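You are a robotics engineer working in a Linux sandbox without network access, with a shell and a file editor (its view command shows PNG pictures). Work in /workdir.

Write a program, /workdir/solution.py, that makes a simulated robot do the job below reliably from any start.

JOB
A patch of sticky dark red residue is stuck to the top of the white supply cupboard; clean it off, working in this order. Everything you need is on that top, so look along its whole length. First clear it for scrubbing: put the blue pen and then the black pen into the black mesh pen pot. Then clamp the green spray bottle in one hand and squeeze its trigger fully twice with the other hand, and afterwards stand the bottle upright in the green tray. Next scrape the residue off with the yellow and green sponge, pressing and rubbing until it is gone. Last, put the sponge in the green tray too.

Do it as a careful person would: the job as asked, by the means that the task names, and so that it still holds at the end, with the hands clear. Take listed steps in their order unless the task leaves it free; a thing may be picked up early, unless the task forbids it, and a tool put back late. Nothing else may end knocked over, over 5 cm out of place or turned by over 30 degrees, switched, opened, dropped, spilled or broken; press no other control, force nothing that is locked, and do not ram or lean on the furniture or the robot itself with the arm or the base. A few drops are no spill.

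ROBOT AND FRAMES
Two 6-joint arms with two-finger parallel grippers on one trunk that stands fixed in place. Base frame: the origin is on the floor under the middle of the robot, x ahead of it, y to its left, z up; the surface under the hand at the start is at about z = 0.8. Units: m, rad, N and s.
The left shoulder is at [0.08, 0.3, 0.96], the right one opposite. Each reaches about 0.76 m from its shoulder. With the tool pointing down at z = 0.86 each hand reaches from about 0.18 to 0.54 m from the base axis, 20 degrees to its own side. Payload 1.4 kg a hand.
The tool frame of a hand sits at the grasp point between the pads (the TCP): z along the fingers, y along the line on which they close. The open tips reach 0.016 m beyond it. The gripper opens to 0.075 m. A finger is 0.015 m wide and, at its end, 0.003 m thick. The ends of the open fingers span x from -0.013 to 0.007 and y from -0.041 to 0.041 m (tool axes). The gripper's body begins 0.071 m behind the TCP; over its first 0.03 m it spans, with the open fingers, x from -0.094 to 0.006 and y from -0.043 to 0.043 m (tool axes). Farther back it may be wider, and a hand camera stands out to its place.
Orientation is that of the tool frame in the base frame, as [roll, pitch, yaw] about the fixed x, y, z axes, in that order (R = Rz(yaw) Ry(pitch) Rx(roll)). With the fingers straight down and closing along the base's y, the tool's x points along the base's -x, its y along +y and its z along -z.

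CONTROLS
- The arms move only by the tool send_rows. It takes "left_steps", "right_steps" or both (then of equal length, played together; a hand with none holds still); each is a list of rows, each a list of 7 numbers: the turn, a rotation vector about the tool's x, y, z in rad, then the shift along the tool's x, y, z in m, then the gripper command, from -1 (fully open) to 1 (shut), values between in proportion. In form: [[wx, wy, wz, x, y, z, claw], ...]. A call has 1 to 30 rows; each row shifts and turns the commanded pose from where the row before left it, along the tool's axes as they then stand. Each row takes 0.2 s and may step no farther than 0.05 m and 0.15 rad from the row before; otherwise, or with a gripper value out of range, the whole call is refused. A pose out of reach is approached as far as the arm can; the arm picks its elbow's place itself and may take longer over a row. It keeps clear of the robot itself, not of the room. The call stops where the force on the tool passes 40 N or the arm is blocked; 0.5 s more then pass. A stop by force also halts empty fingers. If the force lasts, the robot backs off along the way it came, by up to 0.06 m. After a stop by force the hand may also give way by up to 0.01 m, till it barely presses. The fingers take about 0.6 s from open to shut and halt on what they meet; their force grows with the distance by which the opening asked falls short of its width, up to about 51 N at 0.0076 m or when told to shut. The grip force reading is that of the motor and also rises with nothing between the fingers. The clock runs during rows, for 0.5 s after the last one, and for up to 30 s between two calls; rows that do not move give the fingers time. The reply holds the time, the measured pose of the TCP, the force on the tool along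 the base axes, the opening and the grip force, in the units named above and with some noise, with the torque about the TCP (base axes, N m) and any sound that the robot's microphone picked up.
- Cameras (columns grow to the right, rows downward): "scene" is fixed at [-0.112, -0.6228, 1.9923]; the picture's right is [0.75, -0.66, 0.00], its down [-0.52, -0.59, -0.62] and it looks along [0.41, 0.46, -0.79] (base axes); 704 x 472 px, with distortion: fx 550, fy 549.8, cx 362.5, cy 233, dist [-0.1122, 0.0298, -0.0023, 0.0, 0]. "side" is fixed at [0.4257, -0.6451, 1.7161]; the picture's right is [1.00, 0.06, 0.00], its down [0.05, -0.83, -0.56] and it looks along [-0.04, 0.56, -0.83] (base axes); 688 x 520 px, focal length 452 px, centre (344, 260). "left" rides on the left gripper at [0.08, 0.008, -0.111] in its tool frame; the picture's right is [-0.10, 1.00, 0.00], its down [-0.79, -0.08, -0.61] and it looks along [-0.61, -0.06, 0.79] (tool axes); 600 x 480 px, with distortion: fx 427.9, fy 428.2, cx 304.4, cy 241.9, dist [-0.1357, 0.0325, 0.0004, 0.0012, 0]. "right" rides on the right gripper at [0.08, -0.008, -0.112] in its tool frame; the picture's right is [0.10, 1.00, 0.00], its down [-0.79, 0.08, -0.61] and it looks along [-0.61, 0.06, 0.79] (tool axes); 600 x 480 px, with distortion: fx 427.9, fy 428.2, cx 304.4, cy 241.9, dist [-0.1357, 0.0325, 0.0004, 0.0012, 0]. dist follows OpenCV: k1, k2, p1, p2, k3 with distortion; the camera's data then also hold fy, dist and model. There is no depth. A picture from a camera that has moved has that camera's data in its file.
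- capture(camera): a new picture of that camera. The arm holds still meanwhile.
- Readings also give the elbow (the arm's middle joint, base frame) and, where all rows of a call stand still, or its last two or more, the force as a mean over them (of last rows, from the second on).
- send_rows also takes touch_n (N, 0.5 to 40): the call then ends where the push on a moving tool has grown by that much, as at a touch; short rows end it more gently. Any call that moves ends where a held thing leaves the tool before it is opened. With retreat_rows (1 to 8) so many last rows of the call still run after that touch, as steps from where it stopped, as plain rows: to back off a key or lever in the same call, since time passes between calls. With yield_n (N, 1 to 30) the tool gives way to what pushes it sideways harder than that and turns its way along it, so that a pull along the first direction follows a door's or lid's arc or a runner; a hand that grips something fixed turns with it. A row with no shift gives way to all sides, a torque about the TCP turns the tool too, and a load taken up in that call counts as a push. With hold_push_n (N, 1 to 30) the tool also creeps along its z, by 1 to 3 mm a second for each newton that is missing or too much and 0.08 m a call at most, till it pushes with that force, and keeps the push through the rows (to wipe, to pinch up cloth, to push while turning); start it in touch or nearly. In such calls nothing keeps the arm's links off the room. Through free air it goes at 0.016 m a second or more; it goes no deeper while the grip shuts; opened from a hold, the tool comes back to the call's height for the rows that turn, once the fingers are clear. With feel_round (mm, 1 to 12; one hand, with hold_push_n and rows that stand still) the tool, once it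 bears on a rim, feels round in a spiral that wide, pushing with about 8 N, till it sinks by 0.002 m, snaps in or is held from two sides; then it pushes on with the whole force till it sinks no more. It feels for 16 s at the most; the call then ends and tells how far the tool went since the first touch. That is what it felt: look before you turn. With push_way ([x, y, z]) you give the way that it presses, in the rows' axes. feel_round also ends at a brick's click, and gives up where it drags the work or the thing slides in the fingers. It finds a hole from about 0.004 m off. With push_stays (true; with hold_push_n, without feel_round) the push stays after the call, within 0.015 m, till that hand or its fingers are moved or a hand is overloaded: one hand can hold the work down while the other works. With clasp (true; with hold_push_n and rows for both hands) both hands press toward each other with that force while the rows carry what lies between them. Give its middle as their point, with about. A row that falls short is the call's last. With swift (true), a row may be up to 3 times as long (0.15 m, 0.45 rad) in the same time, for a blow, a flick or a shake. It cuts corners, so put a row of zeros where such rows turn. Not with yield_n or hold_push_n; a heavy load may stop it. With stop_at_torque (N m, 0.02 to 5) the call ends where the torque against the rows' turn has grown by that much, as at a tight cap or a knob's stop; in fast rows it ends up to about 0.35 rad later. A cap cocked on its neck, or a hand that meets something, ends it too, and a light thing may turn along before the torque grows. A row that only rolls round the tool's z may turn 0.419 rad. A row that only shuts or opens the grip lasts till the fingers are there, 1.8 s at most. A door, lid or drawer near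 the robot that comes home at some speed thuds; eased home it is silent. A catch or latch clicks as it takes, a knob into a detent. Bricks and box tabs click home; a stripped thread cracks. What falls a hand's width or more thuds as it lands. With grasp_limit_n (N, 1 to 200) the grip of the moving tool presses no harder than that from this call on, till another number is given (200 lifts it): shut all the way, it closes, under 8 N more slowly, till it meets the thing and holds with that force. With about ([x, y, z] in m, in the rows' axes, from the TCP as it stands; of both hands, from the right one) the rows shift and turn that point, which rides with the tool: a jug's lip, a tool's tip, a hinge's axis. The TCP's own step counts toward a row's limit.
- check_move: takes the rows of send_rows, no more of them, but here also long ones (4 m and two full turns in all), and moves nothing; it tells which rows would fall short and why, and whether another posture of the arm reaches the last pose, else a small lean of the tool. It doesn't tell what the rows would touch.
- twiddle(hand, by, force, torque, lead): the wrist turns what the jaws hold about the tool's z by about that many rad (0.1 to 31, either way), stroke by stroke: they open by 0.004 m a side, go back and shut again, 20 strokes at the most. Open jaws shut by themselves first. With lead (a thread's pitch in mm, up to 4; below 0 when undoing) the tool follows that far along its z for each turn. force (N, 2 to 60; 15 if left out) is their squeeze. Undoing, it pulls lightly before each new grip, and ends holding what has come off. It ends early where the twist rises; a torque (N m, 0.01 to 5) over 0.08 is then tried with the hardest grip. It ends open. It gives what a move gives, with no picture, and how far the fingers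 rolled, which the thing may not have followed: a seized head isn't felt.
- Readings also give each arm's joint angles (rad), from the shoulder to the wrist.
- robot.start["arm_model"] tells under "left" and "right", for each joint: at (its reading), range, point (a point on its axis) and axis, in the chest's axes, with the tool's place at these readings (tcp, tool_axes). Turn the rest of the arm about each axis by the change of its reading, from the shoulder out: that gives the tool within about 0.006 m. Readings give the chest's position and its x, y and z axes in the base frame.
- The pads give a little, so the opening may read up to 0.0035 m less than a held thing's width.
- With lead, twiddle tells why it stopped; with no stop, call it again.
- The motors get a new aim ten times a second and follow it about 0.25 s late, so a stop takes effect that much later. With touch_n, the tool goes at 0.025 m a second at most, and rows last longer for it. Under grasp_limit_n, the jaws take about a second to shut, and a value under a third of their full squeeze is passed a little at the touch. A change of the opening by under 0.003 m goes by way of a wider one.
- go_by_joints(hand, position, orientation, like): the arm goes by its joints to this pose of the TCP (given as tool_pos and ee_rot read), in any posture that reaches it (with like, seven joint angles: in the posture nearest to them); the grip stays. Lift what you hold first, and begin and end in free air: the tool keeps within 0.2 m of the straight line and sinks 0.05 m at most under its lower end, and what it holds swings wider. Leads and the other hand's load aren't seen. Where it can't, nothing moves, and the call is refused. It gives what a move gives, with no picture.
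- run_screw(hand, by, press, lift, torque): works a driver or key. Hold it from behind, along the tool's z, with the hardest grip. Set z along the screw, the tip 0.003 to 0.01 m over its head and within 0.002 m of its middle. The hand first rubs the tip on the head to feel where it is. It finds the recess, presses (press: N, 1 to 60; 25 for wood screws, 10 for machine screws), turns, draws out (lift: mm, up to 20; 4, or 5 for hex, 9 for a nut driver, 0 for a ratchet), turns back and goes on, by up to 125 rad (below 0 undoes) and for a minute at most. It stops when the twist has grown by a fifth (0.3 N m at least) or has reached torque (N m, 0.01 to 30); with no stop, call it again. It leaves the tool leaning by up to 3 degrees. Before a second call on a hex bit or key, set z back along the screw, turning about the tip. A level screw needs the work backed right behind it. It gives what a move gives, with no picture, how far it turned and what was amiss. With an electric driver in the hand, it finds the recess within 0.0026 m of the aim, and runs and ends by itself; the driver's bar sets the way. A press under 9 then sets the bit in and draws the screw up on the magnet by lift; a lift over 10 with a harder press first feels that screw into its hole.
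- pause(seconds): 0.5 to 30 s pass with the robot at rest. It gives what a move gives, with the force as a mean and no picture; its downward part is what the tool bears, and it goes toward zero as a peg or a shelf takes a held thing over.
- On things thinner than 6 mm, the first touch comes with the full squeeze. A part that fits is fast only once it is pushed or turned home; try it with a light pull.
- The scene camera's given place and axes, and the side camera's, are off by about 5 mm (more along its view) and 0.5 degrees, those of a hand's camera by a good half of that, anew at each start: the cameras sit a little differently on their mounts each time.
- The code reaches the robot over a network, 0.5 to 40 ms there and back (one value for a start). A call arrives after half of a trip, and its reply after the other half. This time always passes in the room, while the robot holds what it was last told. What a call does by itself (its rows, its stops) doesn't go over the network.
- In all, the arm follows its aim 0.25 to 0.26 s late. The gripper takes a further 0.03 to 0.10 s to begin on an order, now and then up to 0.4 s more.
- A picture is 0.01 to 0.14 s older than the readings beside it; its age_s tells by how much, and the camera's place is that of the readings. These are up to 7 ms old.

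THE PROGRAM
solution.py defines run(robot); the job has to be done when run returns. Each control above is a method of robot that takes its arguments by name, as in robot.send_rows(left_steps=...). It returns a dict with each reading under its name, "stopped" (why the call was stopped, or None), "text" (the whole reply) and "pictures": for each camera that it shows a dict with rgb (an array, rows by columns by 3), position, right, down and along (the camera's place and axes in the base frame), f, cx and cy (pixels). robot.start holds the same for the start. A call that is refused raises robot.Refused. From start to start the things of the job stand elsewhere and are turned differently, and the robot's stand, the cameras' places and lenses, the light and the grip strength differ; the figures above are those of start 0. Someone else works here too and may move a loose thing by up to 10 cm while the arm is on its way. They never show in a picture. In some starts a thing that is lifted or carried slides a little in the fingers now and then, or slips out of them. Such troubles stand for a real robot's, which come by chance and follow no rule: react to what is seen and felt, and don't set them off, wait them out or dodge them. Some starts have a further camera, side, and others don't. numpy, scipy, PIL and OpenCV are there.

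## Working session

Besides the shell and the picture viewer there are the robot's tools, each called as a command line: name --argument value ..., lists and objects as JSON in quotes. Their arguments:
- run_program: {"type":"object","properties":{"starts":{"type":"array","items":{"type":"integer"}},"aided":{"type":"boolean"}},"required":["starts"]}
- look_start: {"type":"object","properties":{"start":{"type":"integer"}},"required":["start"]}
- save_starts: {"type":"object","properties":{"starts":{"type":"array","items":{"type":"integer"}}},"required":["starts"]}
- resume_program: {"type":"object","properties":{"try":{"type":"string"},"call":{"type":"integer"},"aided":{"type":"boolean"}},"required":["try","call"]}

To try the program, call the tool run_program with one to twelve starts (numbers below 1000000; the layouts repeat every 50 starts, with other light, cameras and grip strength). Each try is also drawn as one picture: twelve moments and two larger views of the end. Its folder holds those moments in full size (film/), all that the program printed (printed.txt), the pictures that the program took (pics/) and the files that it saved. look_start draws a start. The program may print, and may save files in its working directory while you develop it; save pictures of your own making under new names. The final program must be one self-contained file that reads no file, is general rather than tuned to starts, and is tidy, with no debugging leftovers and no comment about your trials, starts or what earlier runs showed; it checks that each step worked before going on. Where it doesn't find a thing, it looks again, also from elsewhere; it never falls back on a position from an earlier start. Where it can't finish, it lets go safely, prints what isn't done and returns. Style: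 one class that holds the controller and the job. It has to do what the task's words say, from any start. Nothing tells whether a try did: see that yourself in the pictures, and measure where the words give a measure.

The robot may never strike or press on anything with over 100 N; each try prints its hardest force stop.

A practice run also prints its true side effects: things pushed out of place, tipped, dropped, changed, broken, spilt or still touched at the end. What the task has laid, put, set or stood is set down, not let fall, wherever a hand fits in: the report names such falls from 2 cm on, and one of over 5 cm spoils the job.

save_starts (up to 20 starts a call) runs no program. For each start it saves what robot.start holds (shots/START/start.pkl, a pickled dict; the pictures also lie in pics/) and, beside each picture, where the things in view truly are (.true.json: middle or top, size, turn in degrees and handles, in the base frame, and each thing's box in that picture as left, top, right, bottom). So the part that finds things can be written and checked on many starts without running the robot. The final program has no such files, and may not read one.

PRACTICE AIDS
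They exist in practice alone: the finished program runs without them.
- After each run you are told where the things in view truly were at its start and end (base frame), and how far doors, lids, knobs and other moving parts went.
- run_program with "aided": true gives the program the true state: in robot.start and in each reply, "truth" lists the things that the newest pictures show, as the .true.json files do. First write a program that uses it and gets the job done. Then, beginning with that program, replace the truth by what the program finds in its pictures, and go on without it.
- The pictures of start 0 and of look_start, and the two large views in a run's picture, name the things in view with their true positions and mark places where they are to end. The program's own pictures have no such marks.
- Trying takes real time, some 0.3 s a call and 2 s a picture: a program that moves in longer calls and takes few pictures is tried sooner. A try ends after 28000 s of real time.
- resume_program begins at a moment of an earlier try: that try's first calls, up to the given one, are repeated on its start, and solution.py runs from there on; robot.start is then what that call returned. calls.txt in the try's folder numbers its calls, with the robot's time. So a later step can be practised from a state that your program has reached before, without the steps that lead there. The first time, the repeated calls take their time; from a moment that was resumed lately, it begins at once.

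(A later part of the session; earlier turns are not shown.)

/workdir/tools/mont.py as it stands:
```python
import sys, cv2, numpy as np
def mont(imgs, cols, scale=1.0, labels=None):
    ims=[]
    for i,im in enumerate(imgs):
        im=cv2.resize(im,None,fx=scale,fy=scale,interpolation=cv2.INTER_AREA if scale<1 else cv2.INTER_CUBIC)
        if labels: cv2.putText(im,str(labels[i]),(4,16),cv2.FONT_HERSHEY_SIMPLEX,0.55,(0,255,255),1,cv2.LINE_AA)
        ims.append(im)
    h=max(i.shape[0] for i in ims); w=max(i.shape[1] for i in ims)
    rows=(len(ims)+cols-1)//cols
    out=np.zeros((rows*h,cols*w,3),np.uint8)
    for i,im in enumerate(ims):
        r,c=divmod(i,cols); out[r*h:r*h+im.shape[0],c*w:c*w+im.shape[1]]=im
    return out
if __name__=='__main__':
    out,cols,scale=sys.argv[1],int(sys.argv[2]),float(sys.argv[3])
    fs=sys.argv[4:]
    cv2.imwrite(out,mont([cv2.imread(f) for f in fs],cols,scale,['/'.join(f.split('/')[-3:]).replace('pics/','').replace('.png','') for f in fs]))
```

View /workdir/runs/003_start0/film.png

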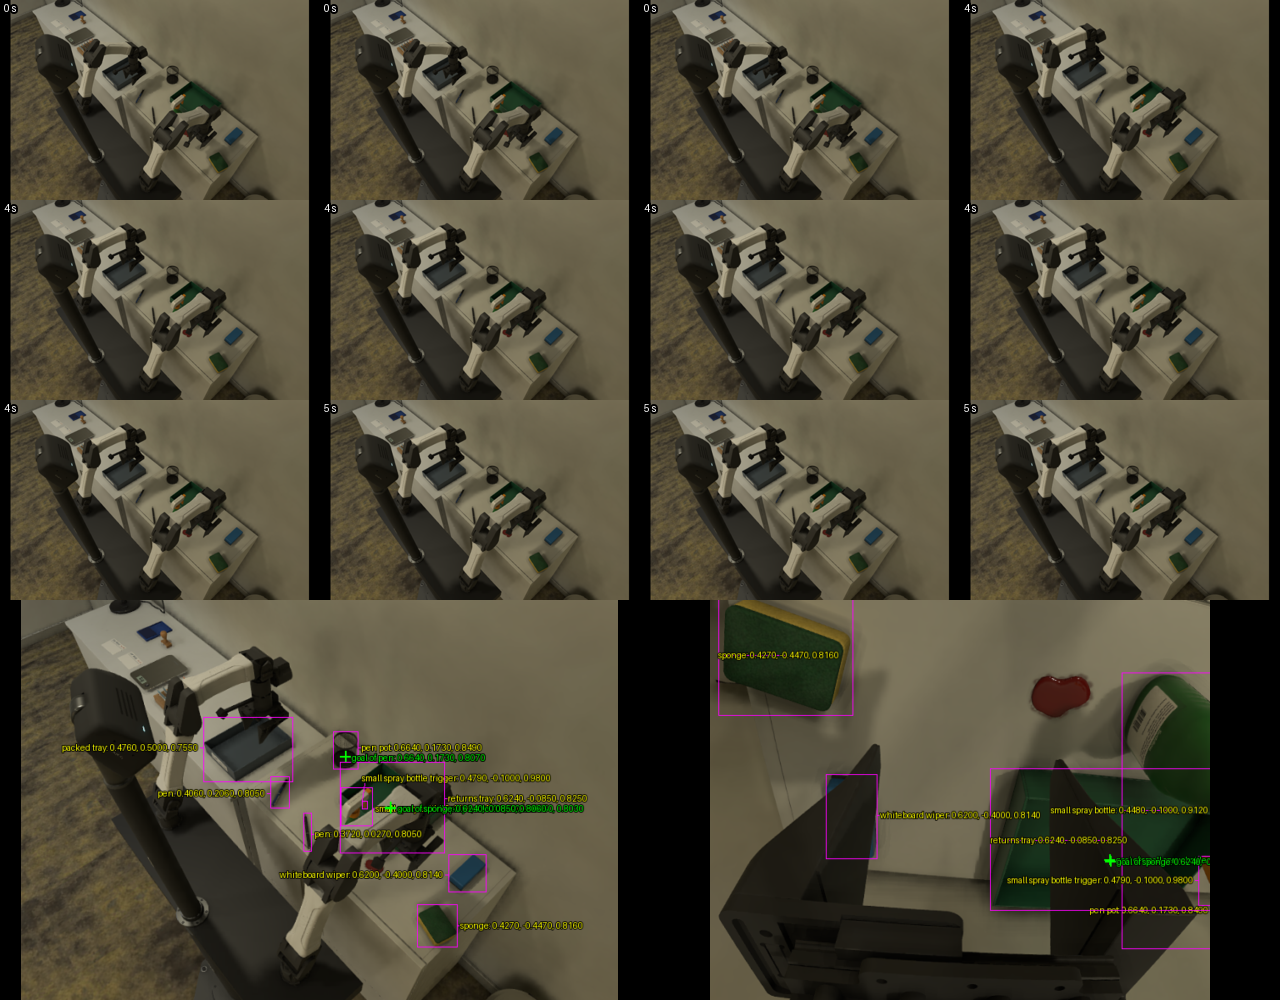

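```bash
cd /workdir; cat > tools/kin.py <<'EOF'
import numpy as np
from scipy.spatial.transform import Rotation as Rot
def fk_model(m,q):
    T=np.eye(4)
    for i in range(7):
        a=np.array(m['axis'][i],float)
        if np.linalg.norm(a)<0.5: continue
        a/=np.linalg.norm(a); p=np.array(m['point'][i])
        R=Rot.from_rotvec(a*(q[i]-m['at'][i])).as_matrix()
        M=np.eye(4);M[:3,:3]=R;M[:3,3]=p-R@p
        T=T@M
    E=np.eye(4);E[:3,:3]=np.array(m['tool_axes']).T;E[:3,3]=m['tcp']
    T=T@E;T[2,3]+=0.96
    return T
def project(p,P):
    d=np.atleast_2d(P)-p['position']
    x=d@p['right']/(d@p['along']);y=d@p['down']/(d@p['along'])
    if 'dist' in p:
        k1,k2,p1,p2,k3=p['dist'];r=x*x+y*y;g=1+k1*r+k2*r*r+k3*r**3
        x,y=x*g+2*p1*x*y+p2*(r+2*x*x),y*g+p1*(r+2*y*y)+2*p2*x*y
    return np.c_[p['cx']+p['f']*x,p['cy']+p.get('fy',p['f'])*y]
def corners(t):
    if 'size' in t and len(t['size'])==3:
        a=np.radians(t['yaw']);R=Rot.from_euler('z',a).as_matrix()
        s=np.array([[i,j,k] for i in(-.5,.5) for j in(-.5,.5) for k in(-.5,.5)])*t['size']
        return s@R.T+t['centre']
    if 'corners' in t:
        c=np.array(t['corners']);return np.r_[np.c_[c[:,:2],[0.8]*4],np.c_[c[:,:2],[t['top_z']]*4]]
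EOF
python3 - <<'EOF'
import sys;sys.path.insert(0,'tools')
from kin import *
import json,pickle
np.set_printoptions(precision=4,suppress=True,linewidth=200)
for s in range(12):
    st=pickle.load(open(f'shots/{s}/start.pkl','rb'))
    for c in ('left','right','scene'):
        for t in json.load(open(f'shots/{s}/pics/000_{c}.true.json'))['things']:
            if 'box' in t and t['name'] in('pen','sponge'):
                uv=project(st['pictures'][c],corners(t))
                print(s,c,t['name'],t['box'],np.round(np.r_[uv.min(0),uv.max(0)]-t['box']))
# nominal geometry
for s in (0,8,18):
  st=pickle.load(open(f'shots/{s}/start.pkl','rb'))
  for h in ('left','right'):
    m=st['arm_model'][h]
    q=[0,0,0,np.pi/2,np.pi/2,np.pi/2,0]
    print(h,fk_model(m,q)[:3].ravel())
    T=np.eye(4)
    for i in range(7):
        a=np.array(m['axis'][i],float)
        if np.linalg.norm(a)<0.5: continue
        a/=np.linalg.norm(a); p=np.array(m['point'][i])
        if s==0: print(i,T[:3,:3]@a,T[:3,:3]@p+T[:3,3])
        R=Rot.from_rotvec(a*(q[i]-m['at'][i])).as_matrix()
        M=np.eye(4);M[:3,:3]=R;M[:3,3]=p-R@p
        T=T@M
for s in range(6):
  st=pickle.load(open(f'shots/{s}/start.pkl','rb'))
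  for h in ('left','right'):
    R=Rot.from_euler('xyz',st[h+'_ee_rot']).as_matrix();p=st['pictures'][h]
    print(s,h,R.T@(p['position']-st[h+'_tool_pos']),R.T@p['right'],R.T@p['along'],p['f'],p['cx'],p['cy'],p['dist'])
EOF
```

```text
0 left pen [4, 46, 218, 257] [-7. -4.  3.  7.]
0 right sponge [-14, 70, 114, 244] [-88.  14.   2.  20.]
0 scene pen [294, 208, 316, 245] [-1. -4.  2. -1.]
0 scene pen [333, 251, 342, 296] [-0. -4.  1. -2.]
0 scene sponge [467, 359, 514, 409] [ 0.  0. -0. -0.]
1 left pen [198, 239, 326, 342] [-39. -11.   6.  10.]
1 left pen [-14, 145, 143, 246] [-36. -20.   8.   4.]
1 right sponge [-3, 57, 233, 244] [ 8.  7. -3. -7.]
1 scene pen [335, 180, 369, 198] [ 0. -2.  3.  2.]
1 scene pen [323, 203, 342, 221] [ 1. -1. 13. 11.]
1 scene sponge [393, 353, 430, 398] [ 4.  1.  3. -0.]
2 left pen [232, 121, 499, 212] [-7. -8. -3. 22.]
2 left pen [100, 267, 315, 315] [ 2.  6.  7. 18.]
2 right sponge [190, 251, 348, 389] [-24.  -5.  -3.   1.]
2 scene pen [379, 351, 414, 397] [ -8. -13.  -1.  -2.]
2 scene pen [337, 312, 349, 368] [-4. -3. -1. -2.]
2 scene sponge [283, 164, 316, 196] [-3. -2. -3. -2.]
3 left pen [228, 79, 376, 277] [-17.   5.  13.  13.]
3 left pen [-14, 54, 143, 251] [-33. -19.   3.  24.]
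3 right sponge [305, 217, 398, 360] [ 1. 13. 33. 16.]
3 scene pen [398, 157, 423, 193] [-6. -3. -2.  4.]
3 scene pen [365, 197, 411, 205] [-17.   0.  -4.   6.]
3 scene sponge [316, 359, 372, 403] [-6. -2. -5.  4.]
4 left pen [69, -17, 182, 223] [-32.   5.  14.  34.]
4 left pen [-13, 141, 18, 184] [-90.  10.   2. 102.]
4 right sponge [-14, 45, 198, 244] [-20.  10.  -6.   1.]
4 scene pen [297, 207, 329, 230] [5. 4. 8. 8.]
4 scene pen [327, 231, 367, 247] [4. 5. 6. 8.]
4 scene sponge [422, 331, 457, 371] [7. 8. 7. 7.]
5 left pen [161, -20, 314, 17] [-197.  -44.   -2.   14.]
5 right sponge [-13, -16, 171, 177] [  9. -70.  20.   3.]
5 scene pen [254, 305, 298, 322] [1. 2. 9. 7.]
5 scene pen [315, 266, 340, 270] [-22.   3.   2.   6.]
5 scene sponge [405, 198, 436, 223] [1. 4. 2. 5.]
6 left pen [80, 79, 239, 249] [-6. -6. 25.  8.]
6 left pen [-14, 250, 28, 294] [-172. -151.    7.    3.]
6 right sponge [-10, 81, 217, 240] [-14.  13. -13.   2.]
6 scene pen [301, 222, 346, 237] [-1. -4. -1.  2.]
6 scene pen [333, 246, 365, 279] [-3. -3.  1.  0.]
6 scene sponge [436, 372, 484, 422] [-0. -1. -1. -1.]
7 left pen [173, 193, 356, 308] [-11.   9.   3.  28.]
7 left pen [-14, 70, 51, 272] [-10.  14.  -7.  27.]
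7 right sponge [98, 50, 332, 278] [8. 8. 1. 1.]
7 scene pen [392, 173, 428, 194] [-0. -2.  2.  2.]
7 scene pen [390, 219, 408, 227] [-29. -12.   1.   3.]
7 scene sponge [339, 367, 387, 408] [  1. -11.   0.   0.]
8 left pen [-12, 344, 23, 374] [-76. -48.  72.  24.]
8 right sponge [191, 208, 318, 364] [-19.  -0. -17.  -4.]
8 scene pen [316, 359, 379, 400] [ 1. -3.  3.  5.]
8 scene pen [354, 280, 418, 290] [-1. -0.  1.  4.]
8 scene sponge [336, 154, 372, 179] [ 0.  2. -0.  2.]
9 left pen [205, 191, 355, 280] [-58. -13.   3.  26.]
9 left pen [-13, 159, 65, 184] [-157.   -9.    5.   15.]
9 right sponge [-3, 120, 212, 297] [-0.  7. -2. 27.]
9 scene pen [357, 202, 365, 236] [-0. -2.  3.  2.]
9 scene sponge [342, 363, 392, 409] [ 3. -2.  3. -1.]
10 left pen [78, -2, 356, 164] [-17.  -4.   2.   8.]
10 left pen [-14, 207, 99, 237] [-130.   -9.   -6.    8.]
10 right sponge [-14, -15, 235, 228] [-0.  7. -4.  3.]
10 scene pen [308, 199, 316, 232] [-3. -4. -2. -1.]
10 scene pen [351, 223, 360, 236] [-6. -4.  9. 21.]
10 scene sponge [455, 359, 503, 402] [-3. -1. -4. -4.]
11 left pen [55, 147, 130, 322] [-10. -17.   4.  -7.]
11 right sponge [-12, -4, 205, 221] [ -6.   6. -17.  -2.]
11 scene pen [391, 166, 430, 196] [-1.  0.  1.  4.]
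11 scene pen [345, 200, 392, 223] [-1. -1.  1.  5.]
11 scene sponge [337, 367, 385, 403] [3. 4. 1. 2.]
left [-1.      0.     -0.0001  0.281  -0.      1.      0.      0.3     0.0001 -0.     -1.      1.0437]
0 [ 0.  0. -1.] [ 0.06    0.3    -0.0409]
1 [-0.  1.  0.] [ 0.08    0.2999 -0.    ]
3 [-0.  1. -0.] [0.0801 0.2999 0.264 ]
4 [-0.  1.  0.] [0.325  0.3    0.3239]
5 [ 1.      0.     -0.0002] [0.3645 0.3    0.25  ]
6 [ 0.0001 -0.      1.    ] [0.3251 0.3    0.2146]
right [-1.     -0.     -0.      0.281  -0.      1.      0.     -0.3     0.0001  0.0001 -1.      1.0437]
0 [0. 0. 1.] [ 0.06   -0.3    -0.0409]
1 [0.0001 1.     0.    ] [ 0.08 -0.3  -0.  ]
3 [0.0001 1.     0.    ] [ 0.08  -0.3    0.264]
4 [ 0.0001  1.     -0.    ] [ 0.325 -0.3    0.324]
5 [-1.      0.0001  0.    ] [ 0.3645 -0.3     0.25  ]
6 [-0.  0. -1.] [ 0.325  -0.3     0.2147]
left [-1.     -0.     -0.0001  0.281  -0.0001  1.     -0.      0.3     0.     -0.     -1.      1.0436]
right [-1.     -0.      0.0001  0.281  -0.      1.     -0.0001 -0.3    -0.0001 -0.0001 -1.      1.0437]
left [-1.     -0.0001 -0.      0.2809 -0.0001  1.     -0.      0.3     0.0001 -0.     -1.      1.0437]
right [-1.     -0.0001  0.0001  0.2811 -0.0001  1.      0.0001 -0.3    -0.0001  0.     -1.      1.0437]
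0 left [ 0.0805  0.0077 -0.1119] [-0.0983  0.9952  0.0008] [-0.6081 -0.0607  0.7916] 427.9 304.4 241.9 [-0.1357  0.0325  0.0004  0.0012  0.    ]
0 right [ 0.0801 -0.0087 -0.1122] [0.0988 0.9951 0.0026] [-0.6086  0.0584  0.7914] 427.9 304.4 241.9 [-0.1357  0.0325  0.0004  0.0012  0.    ]
1 left [ 0.0797  0.0075 -0.112 ] [-0.0981  0.9952  0.0011] [-0.6088 -0.0609  0.7909] 427.9 304.4 241.9 [-0.1357  0.0325  0.0004  0.0012  0.    ]
1 right [ 0.0792 -0.0074 -0.1124] [0.0976 0.9952 0.0005] [-0.6092  0.0594  0.7908] 427.9 304.4 241.9 [-0.1357  0.0325  0.0004  0.0012  0.    ]
2 left [ 0.0793  0.0076 -0.1119] [-0.1005  0.9949  0.0004] [-0.6079 -0.0616  0.7916] 427.9 304.4 241.9 [-0.1357  0.0325  0.0004  0.0012  0.    ]
2 right [ 0.0776 -0.0071 -0.1098] [ 0.0964  0.9953 -0.0001] [-0.6095  0.0591  0.7905] 427.9 304.4 241.9 [-0.1357  0.0325  0.0004  0.0012  0.    ]
3 left [ 0.0807  0.0078 -0.112 ] [-0.0966  0.9953 -0.0003] [-0.6093 -0.0588  0.7908] 427.9 304.4 241.9 [-0.1357  0.0325  0.0004  0.0012  0.    ]
3 right [ 0.0804 -0.0084 -0.1122] [0.0967 0.9953 0.0008] [-0.6095  0.0586  0.7907] 427.9 304.4 241.9 [-0.1357  0.0325  0.0004  0.0012  0.    ]
4 left [ 0.0804  0.0072 -0.1119] [-0.097   0.9953  0.0004] [-0.6093 -0.0598  0.7906] 427.9 304.4 241.9 [-0.1357  0.0325  0.0004  0.0012  0.    ]
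4 right [ 0.0799 -0.0085 -0.1122] [0.098  0.9951 0.0019] [-0.6094  0.0585  0.7907] 427.9 304.4 241.9 [-0.1357  0.0325  0.0004  0.0012  0.    ]
5 left [ 0.0807  0.0085 -0.1118] [-0.0973  0.9953  0.0002] [-0.609  -0.0597  0.7909] 427.9 304.4 241.9 [-0.1357  0.0325  0.0004  0.0012  0.    ]
5 right [ 0.0808 -0.0082 -0.1123] [0.0975 0.9952 0.001 ] [-0.6094  0.0588  0.7907] 427.9 304.4 241.9 [-0.1357  0.0325  0.0004  0.0012  0.    ]
```

```bash
cd /workdir; cat > tools/base.py <<'EOF'
import numpy as np, pickle, time
from scipy.spatial.transform import Rotation as Rot
SIDE={'left':-1.0,'right':1.0}
LOW=np.array([-2.5,-1.536,0.035,-1.536,-1.536,-2.059]); HIGH=np.array([2.5,2.059,3.054,1.536,1.536,2.059])
UPPER=0.264; FORE=np.hypot(0.245,0.06); KINK=np.arctan2(0.06,0.245); WRIST=0.074; TCP=np.array([0.044,0,0.1663])
def rot(axis,a):
    a=np.asarray(a,float); c,s=np.cos(a),np.sin(a); R=np.zeros(a.shape+(3,3)); i,j=(axis+1)%3,(axis+2)%3
    R[...,axis,axis]=1;R[...,i,i]=c;R[...,j,j]=c;R[...,i,j]=-s;R[...,j,i]=s; return R
def canon(hand,j):
    s=SIDE[hand]; return np.array([s*j[0],j[1],j[3],j[4],s*(j[5]-np.pi/2),s*j[6]])
def chain(hand,q):
    q=np.asarray(q,float); Z=rot(2,q[...,0]); base=np.array([0.06,-0.3*SIDE[hand],0.96])
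    sh=base+0.02*Z[...,0]; R1=Z@rot(1,q[...,1]); el=sh+UPPER*R1[...,2]
    R2=Z@rot(1,q[...,1]+q[...,2]); j4=el+0.245*R2[...,2]-0.06*R2[...,0]
    R3=Z@rot(1,q[...,1]+q[...,2]+q[...,3]); w=j4+WRIST*R3[...,2]
    R4=R3@rot(0,q[...,4]); R=R4@rot(2,q[...,5])
    return [(sh,R1),(el,R2),(j4,R3),(w,R4),(w+R@TCP,R)]
def fk(hand,q): return chain(hand,q)[-1]
def ik(hand,p,R):
    p=np.asarray(p,float); w=p-R@TCP-np.array([0.06,-0.3*SIDE[hand],0.96])
    th=np.arctan2(w[...,1],w[...,0]); M=rot(2,-th)@R
    c=np.arcsin(np.clip(-M[...,1,2],-1,1)); phi=np.arctan2(M[...,0,2],M[...,2,2]); phi=(phi+0.8)%(2*np.pi)-0.8
    b=np.arctan2(M[...,1,0],M[...,1,1])
    r=np.hypot(w[...,0],w[...,1])-0.02-WRIST*np.sin(phi); z=w[...,2]-WRIST*np.cos(phi); d=np.hypot(r,z)
    k=(d*d-UPPER**2-FORE**2)/(2*UPPER*FORE); e=np.arccos(np.clip(k,-1,1))
    q2=np.arctan2(r,z)-np.arctan2(FORE*np.sin(e),UPPER+FORE*np.cos(e)); q3=e+KINK
    q=np.stack([th,q2,q3,phi-q2-q3,c,b],-1)
    m=np.minimum(np.minimum(q-LOW,HIGH-q).min(-1),np.where(k<1,e-0.3,-k))
    return q,m
def frame(z,x):
    z=np.asarray(z,float);z=z/np.linalg.norm(z,axis=-1,keepdims=True);x=np.asarray(x,float)
    x=x-(x*z).sum(-1,keepdims=True)*z;x=x/np.linalg.norm(x,axis=-1,keepdims=True)
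    return np.stack([x,np.cross(z,x),z],-1)
class Bot:
    def __init__(s,robot):
        s.robot=robot;s.r=robot.start;s.claw={'left':-1,'right':-1};s.log=[];s.cmd={h:s.pose(h) for h in SIDE}
    def q(s,h): return canon(h,s.r[h+'_joint angles'])
    def pose(s,h): return np.array(s.r[h+'_tool_pos']),Rot.from_euler('xyz',s.r[h+'_ee_rot']).as_matrix()
    def rows(s,h,poses):
        p0,R0=s.cmd[h];out=[]
        for p,R in poses:
            out.append([*map(float,Rot.from_matrix(R0.T@R).as_rotvec()),*map(float,R0.T@(p-p0)),s.claw[h]]);p0,R0=p,R
        s.cmd[h]=(p0,R0);return out
    def send(s,rows,**kw):
        n=len(next(iter(rows.values())))
        for i in range(0,n,30):
            s.r=s.robot.send_rows(**{h+'_steps':r[i:i+30] for h,r in rows.items()},**kw)
            ex=[l for l in s.r['text'].split('\n') if not any(l.startswith(k) for k in('time','left_','right_','chest','left joints allow','right joints allow'))]
            if s.r['stopped'] or ex: print('  !',s.r['stopped'],ex)
        for h in rows:
            p,R=s.pose(h);print('  ',h,'err mm',np.round(1e3*(p-s.cmd[h][0]),1),'deg',np.round(np.degrees(Rot.from_matrix(R@s.cmd[h][1].T).as_rotvec()),1),'dq',np.round(s.q(h)-ik(h,*s.cmd[h])[0],3),'F',s.r[h+'_ft_force'])
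    def joints(s,**goal):
        q0={h:ik(h,*s.cmd[h])[0] for h in goal}
        n=1
        for h in goal:
            p,R=fk(h,np.linspace(q0[h],goal[h],41))
            n=max(n,int(np.ceil(40*max(np.linalg.norm(np.diff(p,axis=0),axis=1).max()/0.04,Rot.from_matrix(R[:-1].transpose(0,2,1)@R[1:]).magnitude().max()/0.13,np.abs(goal[h]-q0[h]).max()/40/0.15))))
        s.send({h:s.rows(h,list(zip(*fk(h,np.linspace(q0[h],goal[h],n+1)[1:])))) for h in goal})
    def line(s,h,p,R=None,step=0.03,**kw):
        p0,R0=s.cmd[h];R=R0 if R is None else R;w=Rot.from_matrix(R0.T@R).as_rotvec()
        n=max(1,int(np.ceil(max(np.linalg.norm(p-p0)/step,np.linalg.norm(w)/0.12))))
        s.send({h:s.rows(h,[(p0+(p-p0)*t,R0@Rot.from_rotvec(w*t).as_matrix()) for t in np.arange(1,n+1)/n])},**kw)
    def cap(s,c,tag=''):
        r=s.robot.capture(camera=c);s.log.append(dict(cam=c,tag=tag,pic=r['pictures'][c],truth=r.get('truth'),state={k:v for k,v in s.r.items() if k not in('pictures','truth','arm_model')},cmd=dict(s.cmd)));return r['pictures'][c]
    def save(s): pickle.dump(s.log,open('log.pkl','wb'))
EOF
python3 - <<'EOF'
import sys;sys.path.insert(0,'tools')
from base import *
from kin import fk_model
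st=pickle.load(open('shots/0/start.pkl','rb'))
rng=np.random.default_rng(0)
for h in SIDE:
    m=st['arm_model'][h]
    for i in range(4):
        j=np.array(m['at'])+rng.normal(0,.4,7);j[2]=0
        T=fk_model(m,j);p,R=fk(h,canon(h,j))
        print(np.abs(T[:3,3]-p).max(),np.abs(T[:3,:3]-R).max(),np.abs(ik(h,p,R)[0]-canon(h,j)).max())
np.set_printoptions(precision=3,suppress=True,linewidth=200)
# what poses give a high camera looking down
CAM=np.array([0.08,0,-0.112]);AL=np.array([-.61,0,.79])
qs=rng.uniform([-1,-1,0.6,0.3,-1.3,-1.9],[1,1,2.5,1.45,1.3,1.9],(400000,6))
p,R=fk('left',qs);c=p+R@CAM;al=R@AL
for tilt in (10,20,30,40,50):
    ok=(al[:,2]<-np.cos(np.radians(tilt)))
    hit=c+al*((0.8-c[:,2])/al[:,2])[:,None]
    ok&=(np.linalg.norm(hit[:,:2]-[0.48,0.15],axis=1)<0.05)
    i=np.where(ok)[0][np.argmax(c[ok,2])];print(tilt,qs[i],c[i],p[i],al[i])
EOF
```

```text
5.0987128514534685e-05 0.00010257065166202617 1.2212453270876722e-15
4.0783853697268224e-05 0.0001103145758676316 4.440892098500626e-16
1.6422811781269253e-05 0.0001521536274098345 4.440892098500626e-16
3.2977179105914134e-05 0.00013639952292080967 4.440892098500626e-16
3.9004869717418345e-05 7.330473467874465e-05 4.440892098500626e-16
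4.0243257782679454e-05 8.513323246817084e-05 4.440892098500626e-16
4.9449566062897965e-05 8.509100144649118e-05 4.440892098500626e-16
3.113737739533773e-05 8.084674668179526e-05 4.440892098500626e-16
10 [-0.797  0.018  1.569  1.251 -0.718  1.882] [0.371 0.159 1.256] [0.395 0.159 1.12 ] [ 0.138 -0.024 -0.988]
20 [-0.804 -0.009  1.408  1.292 -0.789  1.806] [0.348 0.179 1.314] [0.394 0.167 1.185] [ 0.309 -0.116 -0.942]
30 [-0.993 -0.394  1.642  1.383 -0.912  1.871] [0.25  0.22  1.345] [0.308 0.207 1.22 ] [ 0.39  -0.109 -0.912]
40 [-0.993 -0.394  1.642  1.383 -0.912  1.871] [0.25  0.22  1.345] [0.308 0.207 1.22 ] [ 0.39  -0.109 -0.912]
50 [-0.993 -0.394  1.642  1.383 -0.912  1.871] [0.25  0.22  1.345] [0.308 0.207 1.22 ] [ 0.39  -0.109 -0.912]
```

```bash
cd /workdir; cat > tools/exp1.py <<'EOF'
def tool(heading,pitch,roll=0):
    h,p=np.radians(heading),np.radians(pitch)
    return rot(2,h)@rot(1,np.pi/2+p)@rot(2,np.radians(roll))
def goal(h,p,R):
    q,m=ik(h,p,R);print(h,'goal',np.round(q,2),'margin',round(float(m),2));assert m>0.02;return q
def run(robot):
    b=Bot(robot)
    b.cap('left','start');b.cap('right','start')
    b.send({h:b.rows(h,[(b.cmd[h][0]+[0,0,0.03*k],b.cmd[h][1]) for k in(1,2,3)]) for h in SIDE})
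    b.cap('left','up');b.cap('right','up')
    mir=np.array([-1,1,1,1,-1,-1])
    hi=np.array([0,0,1.5,1.2,0,0.])
    b.joints(left=hi,right=hi)
    b.cap('left','hi');b.cap('right','hi');b.cap('scene','hi')
    sv=np.array([-0.75,-0.05,1.5,1.29,-0.78,1.8])
    pk=np.array([1.2,-0.5,1.7,1.0,0,0])
    b.joints(left=pk,right=pk*mir)
    b.cap('scene','park');b.cap('side','park')
    b.joints(left=sv);b.cap('left','sv')
    b.joints(left=sv+[0.35,0,0,0,0,0]);b.cap('left','sv2')
    # bottle from the side
    b.joints(left=goal('left',[0.448,0.10,1.05],tool(-90,37)))
    b.cap('left','b0')
    b.line('left',np.array([0.448,0.03,0.97]));b.cap('left','b1')
    b.line('left',np.array([0.448,-0.02,0.99]));b.cap('left','b2')
    b.line('left',np.array([0.448,0.0,0.91]));b.cap('left','b3');b.cap('scene','b3');b.cap('side','b3')
    b.line('left',np.array([0.448,0.10,1.05]))
    b.joints(left=pk,right=sv*mir);b.cap('right','sv')
    b.joints(right=(sv+[0.35,0,0,0,0,0])*mir);b.cap('right','sv2')
    # hand looks at hand
    b.joints(right=goal('right',[0.48,-0.12,1.2],tool(0,10)),left=goal('left',[0.38,0.10,1.2],tool(-90,30)))
    b.cap('left','g1')
    b.line('right',np.array([0.48,-0.12,1.2]),tool(0,10,-90));b.cap('left','g2')
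    b.line('right',np.array([0.48,-0.12,1.2]),tool(0,10,0))
    b.claw['right']=1
    b.line('right',np.array([0.48,-0.12,1.2]),tool(0,10,90));b.cap('left','g3');b.cap('right','shut')
    b.save()
EOF
cat tools/base.py tools/exp1.py > solution.py
python3 - <<'EOF'
exec(open('/workdir/solution.py').read())
goal('left',[0.448,0.10,1.05],tool(-90,37));goal('left',[0.448,0.0,0.91],tool(-90,37));goal('left',[0.448,-0.02,0.99],tool(-90,37))
goal('right',[0.48,-0.12,1.2],tool(0,10));goal('left',[0.38,0.10,1.2],tool(-90,30));goal('right',[0.48,-0.12,1.2],tool(0,10,-90));goal('right',[0.48,-0.12,1.2],tool(0,10,90))
print(fk('left',[1.2,-0.5,1.7,1.0,0,0])[0],fk('left',[0,0,1.5,1.2,0,0.])[0])
EOF
```

```text
left goal [-0.24  0.44  1.15  1.25  0.89  1.19] margin 0.28
left goal [-0.46  0.54  1.58  0.48  0.8   0.88] margin 0.74
left goal [-0.5   0.52  1.3   0.75  0.77  0.83] margin 0.76
right goal [ 0.6  -0.06  1.62  0.23  0.59  0.12] margin 0.95
left goal [-0.24  0.48  0.44  1.83  1.    1.12] margin -0.29Traceback (most recent call last):
  File "<stdin>", line 3, in <module>
  File "<string>", line 70, in goal
AssertionError
```

```bash
cd /workdir; sed -i 's/\[0.38,0.10,1.2\],tool(-90,30)/[0.34,0.06,1.2],tool(-70,15)/' tools/exp1.py; cat tools/base.py tools/exp1.py > solution.py
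python3 - <<'EOF'
exec(open('/workdir/solution.py').read())
goal('left',[0.34,0.06,1.2],tool(-70,15));goal('right',[0.48,-0.12,1.2],tool(0,10,-90));goal('right',[0.48,-0.12,1.2],tool(0,10,90))
print(fk('left',[1.2,-0.5,1.7,1.0,0,0])[0],fk('left',[0,0,1.5,1.2,0,0.])[0])
EOF
```

```text
left goal [-0.41 -0.27  1.69  0.53  0.78  0.27] margin 0.76
right goal [ 0.72 -0.01  1.74  0.08  0.71 -1.42] margin 0.64
right goal [ 0.49 -0.2   1.92  0.06  0.48  1.66] margin 0.4
[0.15726675 0.55018483 1.15939113] [0.38306225 0.3        1.06512706]
```

run_program --starts '[0]' --aided true

```text
start 0: the program ran to its end; ended at 44 s after 39 calls; force stops 0; side effects: none; picture: runs/004_start0/film.png
truly, at the start (base frame, m): pen middle [0.406, 0.206, 0.805], turned 28.0 degrees; pen pot middle [0.664, 0.173, 0.849], turned 0.0 degrees; pen middle [0.372, 0.027, 0.805], turned 56.0 degrees; small spray bottle middle [0.448, -0.1, 0.912], turned -180.0 degrees; small spray bottle trigger middle [0.479, -0.1, 0.98], turned to -0.0 degrees (shut 0.0, open 20.0); returns tray top [0.624, -0.085, 0.803], turned 2.0 degrees; sponge middle [0.427, -0.447, 0.816]; returns tray middle [0.624, -0.085, 0.825], turned -178.0 degrees; packed tray middle [0.476, 0.5, 0.755], turned -90.0 degrees; whiteboard wiper middle [0.62, -0.4, 0.814], turned -180.0 degrees; right supply cupboard door middle [0.325, -0.299, 0.541], turned to 0.0 degrees (shut 0.0, open 108.0); left supply cupboard door middle [0.325, 0.099, 0.541], turned to 0.0 degrees (shut 0.0, open 108.0)
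truly, at the end (base frame, m): pen middle [0.406, 0.206, 0.805], turned 28.0 degrees; pen pot middle [0.664, 0.173, 0.849], turned 0.0 degrees; pen middle [0.372, 0.027, 0.805], turned 56.0 degrees; small spray bottle middle [0.448, -0.1, 0.912], turned -180.0 degrees; small spray bottle trigger middle [0.479, -0.1, 0.98], turned to -0.0 degrees (shut 0.0, open 20.0); returns tray top [0.624, -0.085, 0.803], turned 2.0 degrees; sponge middle [0.427, -0.447, 0.816]; returns tray middle [0.624, -0.085, 0.825], turned -178.0 degrees
truly, parts that move: small spray bottle trigger turns from 0 (shut) to 20 (open) degrees: -0 at the start, -0 to -0 on the way, -0 at the end; right supply cupboard door turns from 0 (shut) to 108 (open) degrees: 0 at the start, 0 to 0 on the way, 0 at the end; left supply cupboard door turns from 0 (shut) to 108 (open) degrees: 0 at the start, 0 to 0 on the way, 0 at the end
  0.013  0.014 -0.01   0.001 -0.001] F [-2.7, 0.3, -2.6]
   left err mm [-0.4  0.6 -0.6] deg [ 0.2  0.6 -0.2] dq [-0.     0.007 -0.008  0.01  -0.002  0.005] F [-0.3, -0.6, 1.8]
   right err mm [ 1.2 -0.2 -0.4] deg [-0.2  0.1  0.2] dq [ 0.002  0.007 -0.006  0.001  0.002 -0.003] F [-1.2, 0.3, -0.5]
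   left err mm [ 1.1 -2.3  0.2] deg [-0.3  0.  -0.6] dq [-0.004 -0.001 -0.004  0.009  0.004  0.002] F [2.3, -1.4, 1.5]
   right err mm [ 0.7 -0.6 -0.7] deg [ 0.4  0.  -0.4] dq [ 0.006  0.006 -0.004  0.004  0.009  0.009] F [1.8, 0.9, 0.8]
   left err mm [-1.2 -1.4 -1.2] deg [-0.5  0.2  0.1] dq [-0.006  0.001 -0.001  0.005  0.005 -0.013] F [1.6, -2.6, 3.0]
   left err mm [-0.7 -3.4 -1.9] deg [-0.1  0.2 -0.5] dq [-0.01  -0.001  0.004  0.002  0.002 -0.006] F [1.0, -2.8, 1.9]
left goal [-0.24  0.44  1.15  1.25  0.89  1.19] margin 0.28
   left err mm [-2.6 -1.4  1. ] deg [ 0.7 -0.6 -0.3] dq [-0.009 -0.011  0.007 -0.004 -0.014  0.001] F [-7.4, 0.1, -4.3]
   left err mm [ 1.1 -1.6  5.7] deg [-0.4 -0.6  0. ] dq [-0.002 -0.006 -0.009  0.001  0.002 -0.003] F [-1.6, 0.4, 1.5]
   left err mm [-0.6  0.5  1.8] deg [-0.4 -0.4 -0.1] dq [ 0.    -0.01   0.011 -0.009  0.004  0.003] F [-5.3, 3.1, -0.4]
   left err mm [ 0.  -1.3  6.2] deg [ 0.2 -0.5  0.3] dq [-0.005 -0.014 -0.005  0.004 -0.012 -0.007] F [1.3, -0.2, 2.4]
   left err mm [-0.8 -0.7 -4.7] deg [0.7 0.6 0.1] dq [-0.006  0.003  0.009 -0.005 -0.011 -0.007] F [-2.8, -0.2, -2.2]
   left err mm [ 0.9 -1.2  1.5] deg [-0.3  0.2 -0.8] dq [-0.003  0.008 -0.016  0.016  0.009  0.007] F [1.9, -0.5, 1.8]
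   right err mm [-1.3  0.5 -1.4] deg [ 0.7  0.3 -0.1] dq [ 0.     0.001 -0.003  0.007 -0.011  0.013] F [0.6, -1.1, -1.1]
   right err mm [-1.   1.7 -0.3] deg [-0.3  0.2 -0.2] dq [ 0.008  0.006 -0.008  0.017  0.007  0.015] F [-0.2, 1.4, 1.0]
right goal [ 0.6  -0.06  1.62  0.23  0.59  0.12] margin 0.95
left goal [-0.41 -0.27  1.69  0.53  0.78  0.27] margin 0.76
   right err mm [ 0.3 -1.5 -1.9] deg [-0.9  0.4 -0.2] dq [ 0.     0.005 -0.005  0.01   0.005 -0.01 ] F [3.2, 3.4, 4.8]
   left err mm [-1.3  0.6 -1.2] deg [0.1 0.7 0.5] dq [-0.003 -0.004  0.001  0.008 -0.011 -0.009] F [-2.9, 1.9, -4.0]
   right err mm [ 0.4 -0.3  0.5] deg [0.1 0.1 0.1] dq [-0.002 -0.001 -0.003  0.004 -0.004  0.001] F [2.2, 0.6, 2.0]
   right err mm [1.  3.3 0.7] deg [-0.1 -0.2  0. ] dq [ 0.008  0.008 -0.009 -0.004  0.009 -0.003] F [4.2, 4.2, 4.1]
   right err mm [ 0.7  1.3 -2.2] deg [-0.6  0.4  0.1] dq [ 0.002  0.005 -0.003  0.005  0.002 -0.007] F [-1.1, 0.9, -0.9]
```

```bash
cd /workdir; ls runs/004_start0 runs/004_start0/pics; cat > tools/showlog.py <<'EOF'
import sys,pickle,cv2
sys.path.insert(0,'/workdir/tools')
from mont import mont
log=pickle.load(open(sys.argv[1]+'/log.pkl','rb'))
out,cols,scale=sys.argv[2],int(sys.argv[3]),float(sys.argv[4])
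idx=[int(a) for a in sys.argv[5:]] or range(len(log))
def br(im):
    import numpy as np
    return np.clip(255*(im/ max(np.percentile(im,99.5),1))**0.8,0,255).astype('uint8')
cv2.imwrite(out,mont([br(log[i]['pic']['rgb'][:,:,::-1]) for i in idx],cols,scale,[f"{i} {log[i]['cam']} {log[i]['tag']}" for i in idx]))
print([(i,l['cam'],l['tag']) for i,l in enumerate(log)])
EOF
python3 tools/showlog.py runs/004_start0 view/a.png 3 0.9 4 5 7 8 9 10 17 18 15;  python3 tools/showlog.py runs/004_start0 view/b.png 3 1.05 12 13 14 19 20 21
```

```text
runs/004_start0:
calls.txt
film
film.png
log.pkl
pics
printed.txt
solution.py

runs/004_start0/pics:
000_left.json
000_left.png
000_right.json
000_right.png
000_scene.json
000_scene.png
000_side.json
000_side.png
001_left.json
001_left.png
002_right.json
002_right.png
004_left.json
004_left.png
005_right.json
005_right.png
007_left.json
007_left.png
008_right.json
008_right.png
009_scene.json
009_scene.png
011_scene.json
011_scene.png
012_side.json
012_side.png
015_left.json
015_left.png
017_left.json
017_left.png
019_left.json
019_left.png
022_left.json
022_left.png
024_left.json
024_left.png
026_left.json
026_left.png
027_scene.json
027_scene.png
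028_side.json
028_side.png
032_right.json
032_right.png
034_right.json
034_right.png
037_left.json
037_left.png
039_left.json
039_left.png
043_left.json
043_left.png
044_right.json
044_right.png
[(0, 'left', 'start'), (1, 'right', 'start'), (2, 'left', 'up'), (3, 'right', 'up'), (4, 'left', 'hi'), (5, 'right', 'hi'), (6, 'scene', 'hi'), (7, 'scene', 'park'), (8, 'side', 'park'), (9, 'left', 'sv'), (10, 'left', 'sv2'), (11, 'left', 'b0'), (12, 'left', 'b1'), (13, 'left', 'b2'), (14, 'left', 'b3'), (15, 'scene', 'b3'), (16, 'side', 'b3'), (17, 'right', 'sv'), (18, 'right', 'sv2'), (19, 'left', 'g1'), (20, 'left', 'g2'), (21, 'left', 'g3'), (22, 'right', 'shut')]
[(0, 'left', 'start'), (1, 'right', 'start'), (2, 'left', 'up'), (3, 'right', 'up'), (4, 'left', 'hi'), (5, 'right', 'hi'), (6, 'scene', 'hi'), (7, 'scene', 'park'), (8, 'side', 'park'), (9, 'left', 'sv'), (10, 'left', 'sv2'), (11, 'left', 'b0'), (12, 'left', 'b1'), (13, 'left', 'b2'), (14, 'left', 'b3'), (15, 'scene', 'b3'), (16, 'side', 'b3'), (17, 'right', 'sv'), (18, 'right', 'sv2'), (19, 'left', 'g1'), (20, 'left', 'g2'), (21, 'left', 'g3'), (22, 'right', 'shut')]
```

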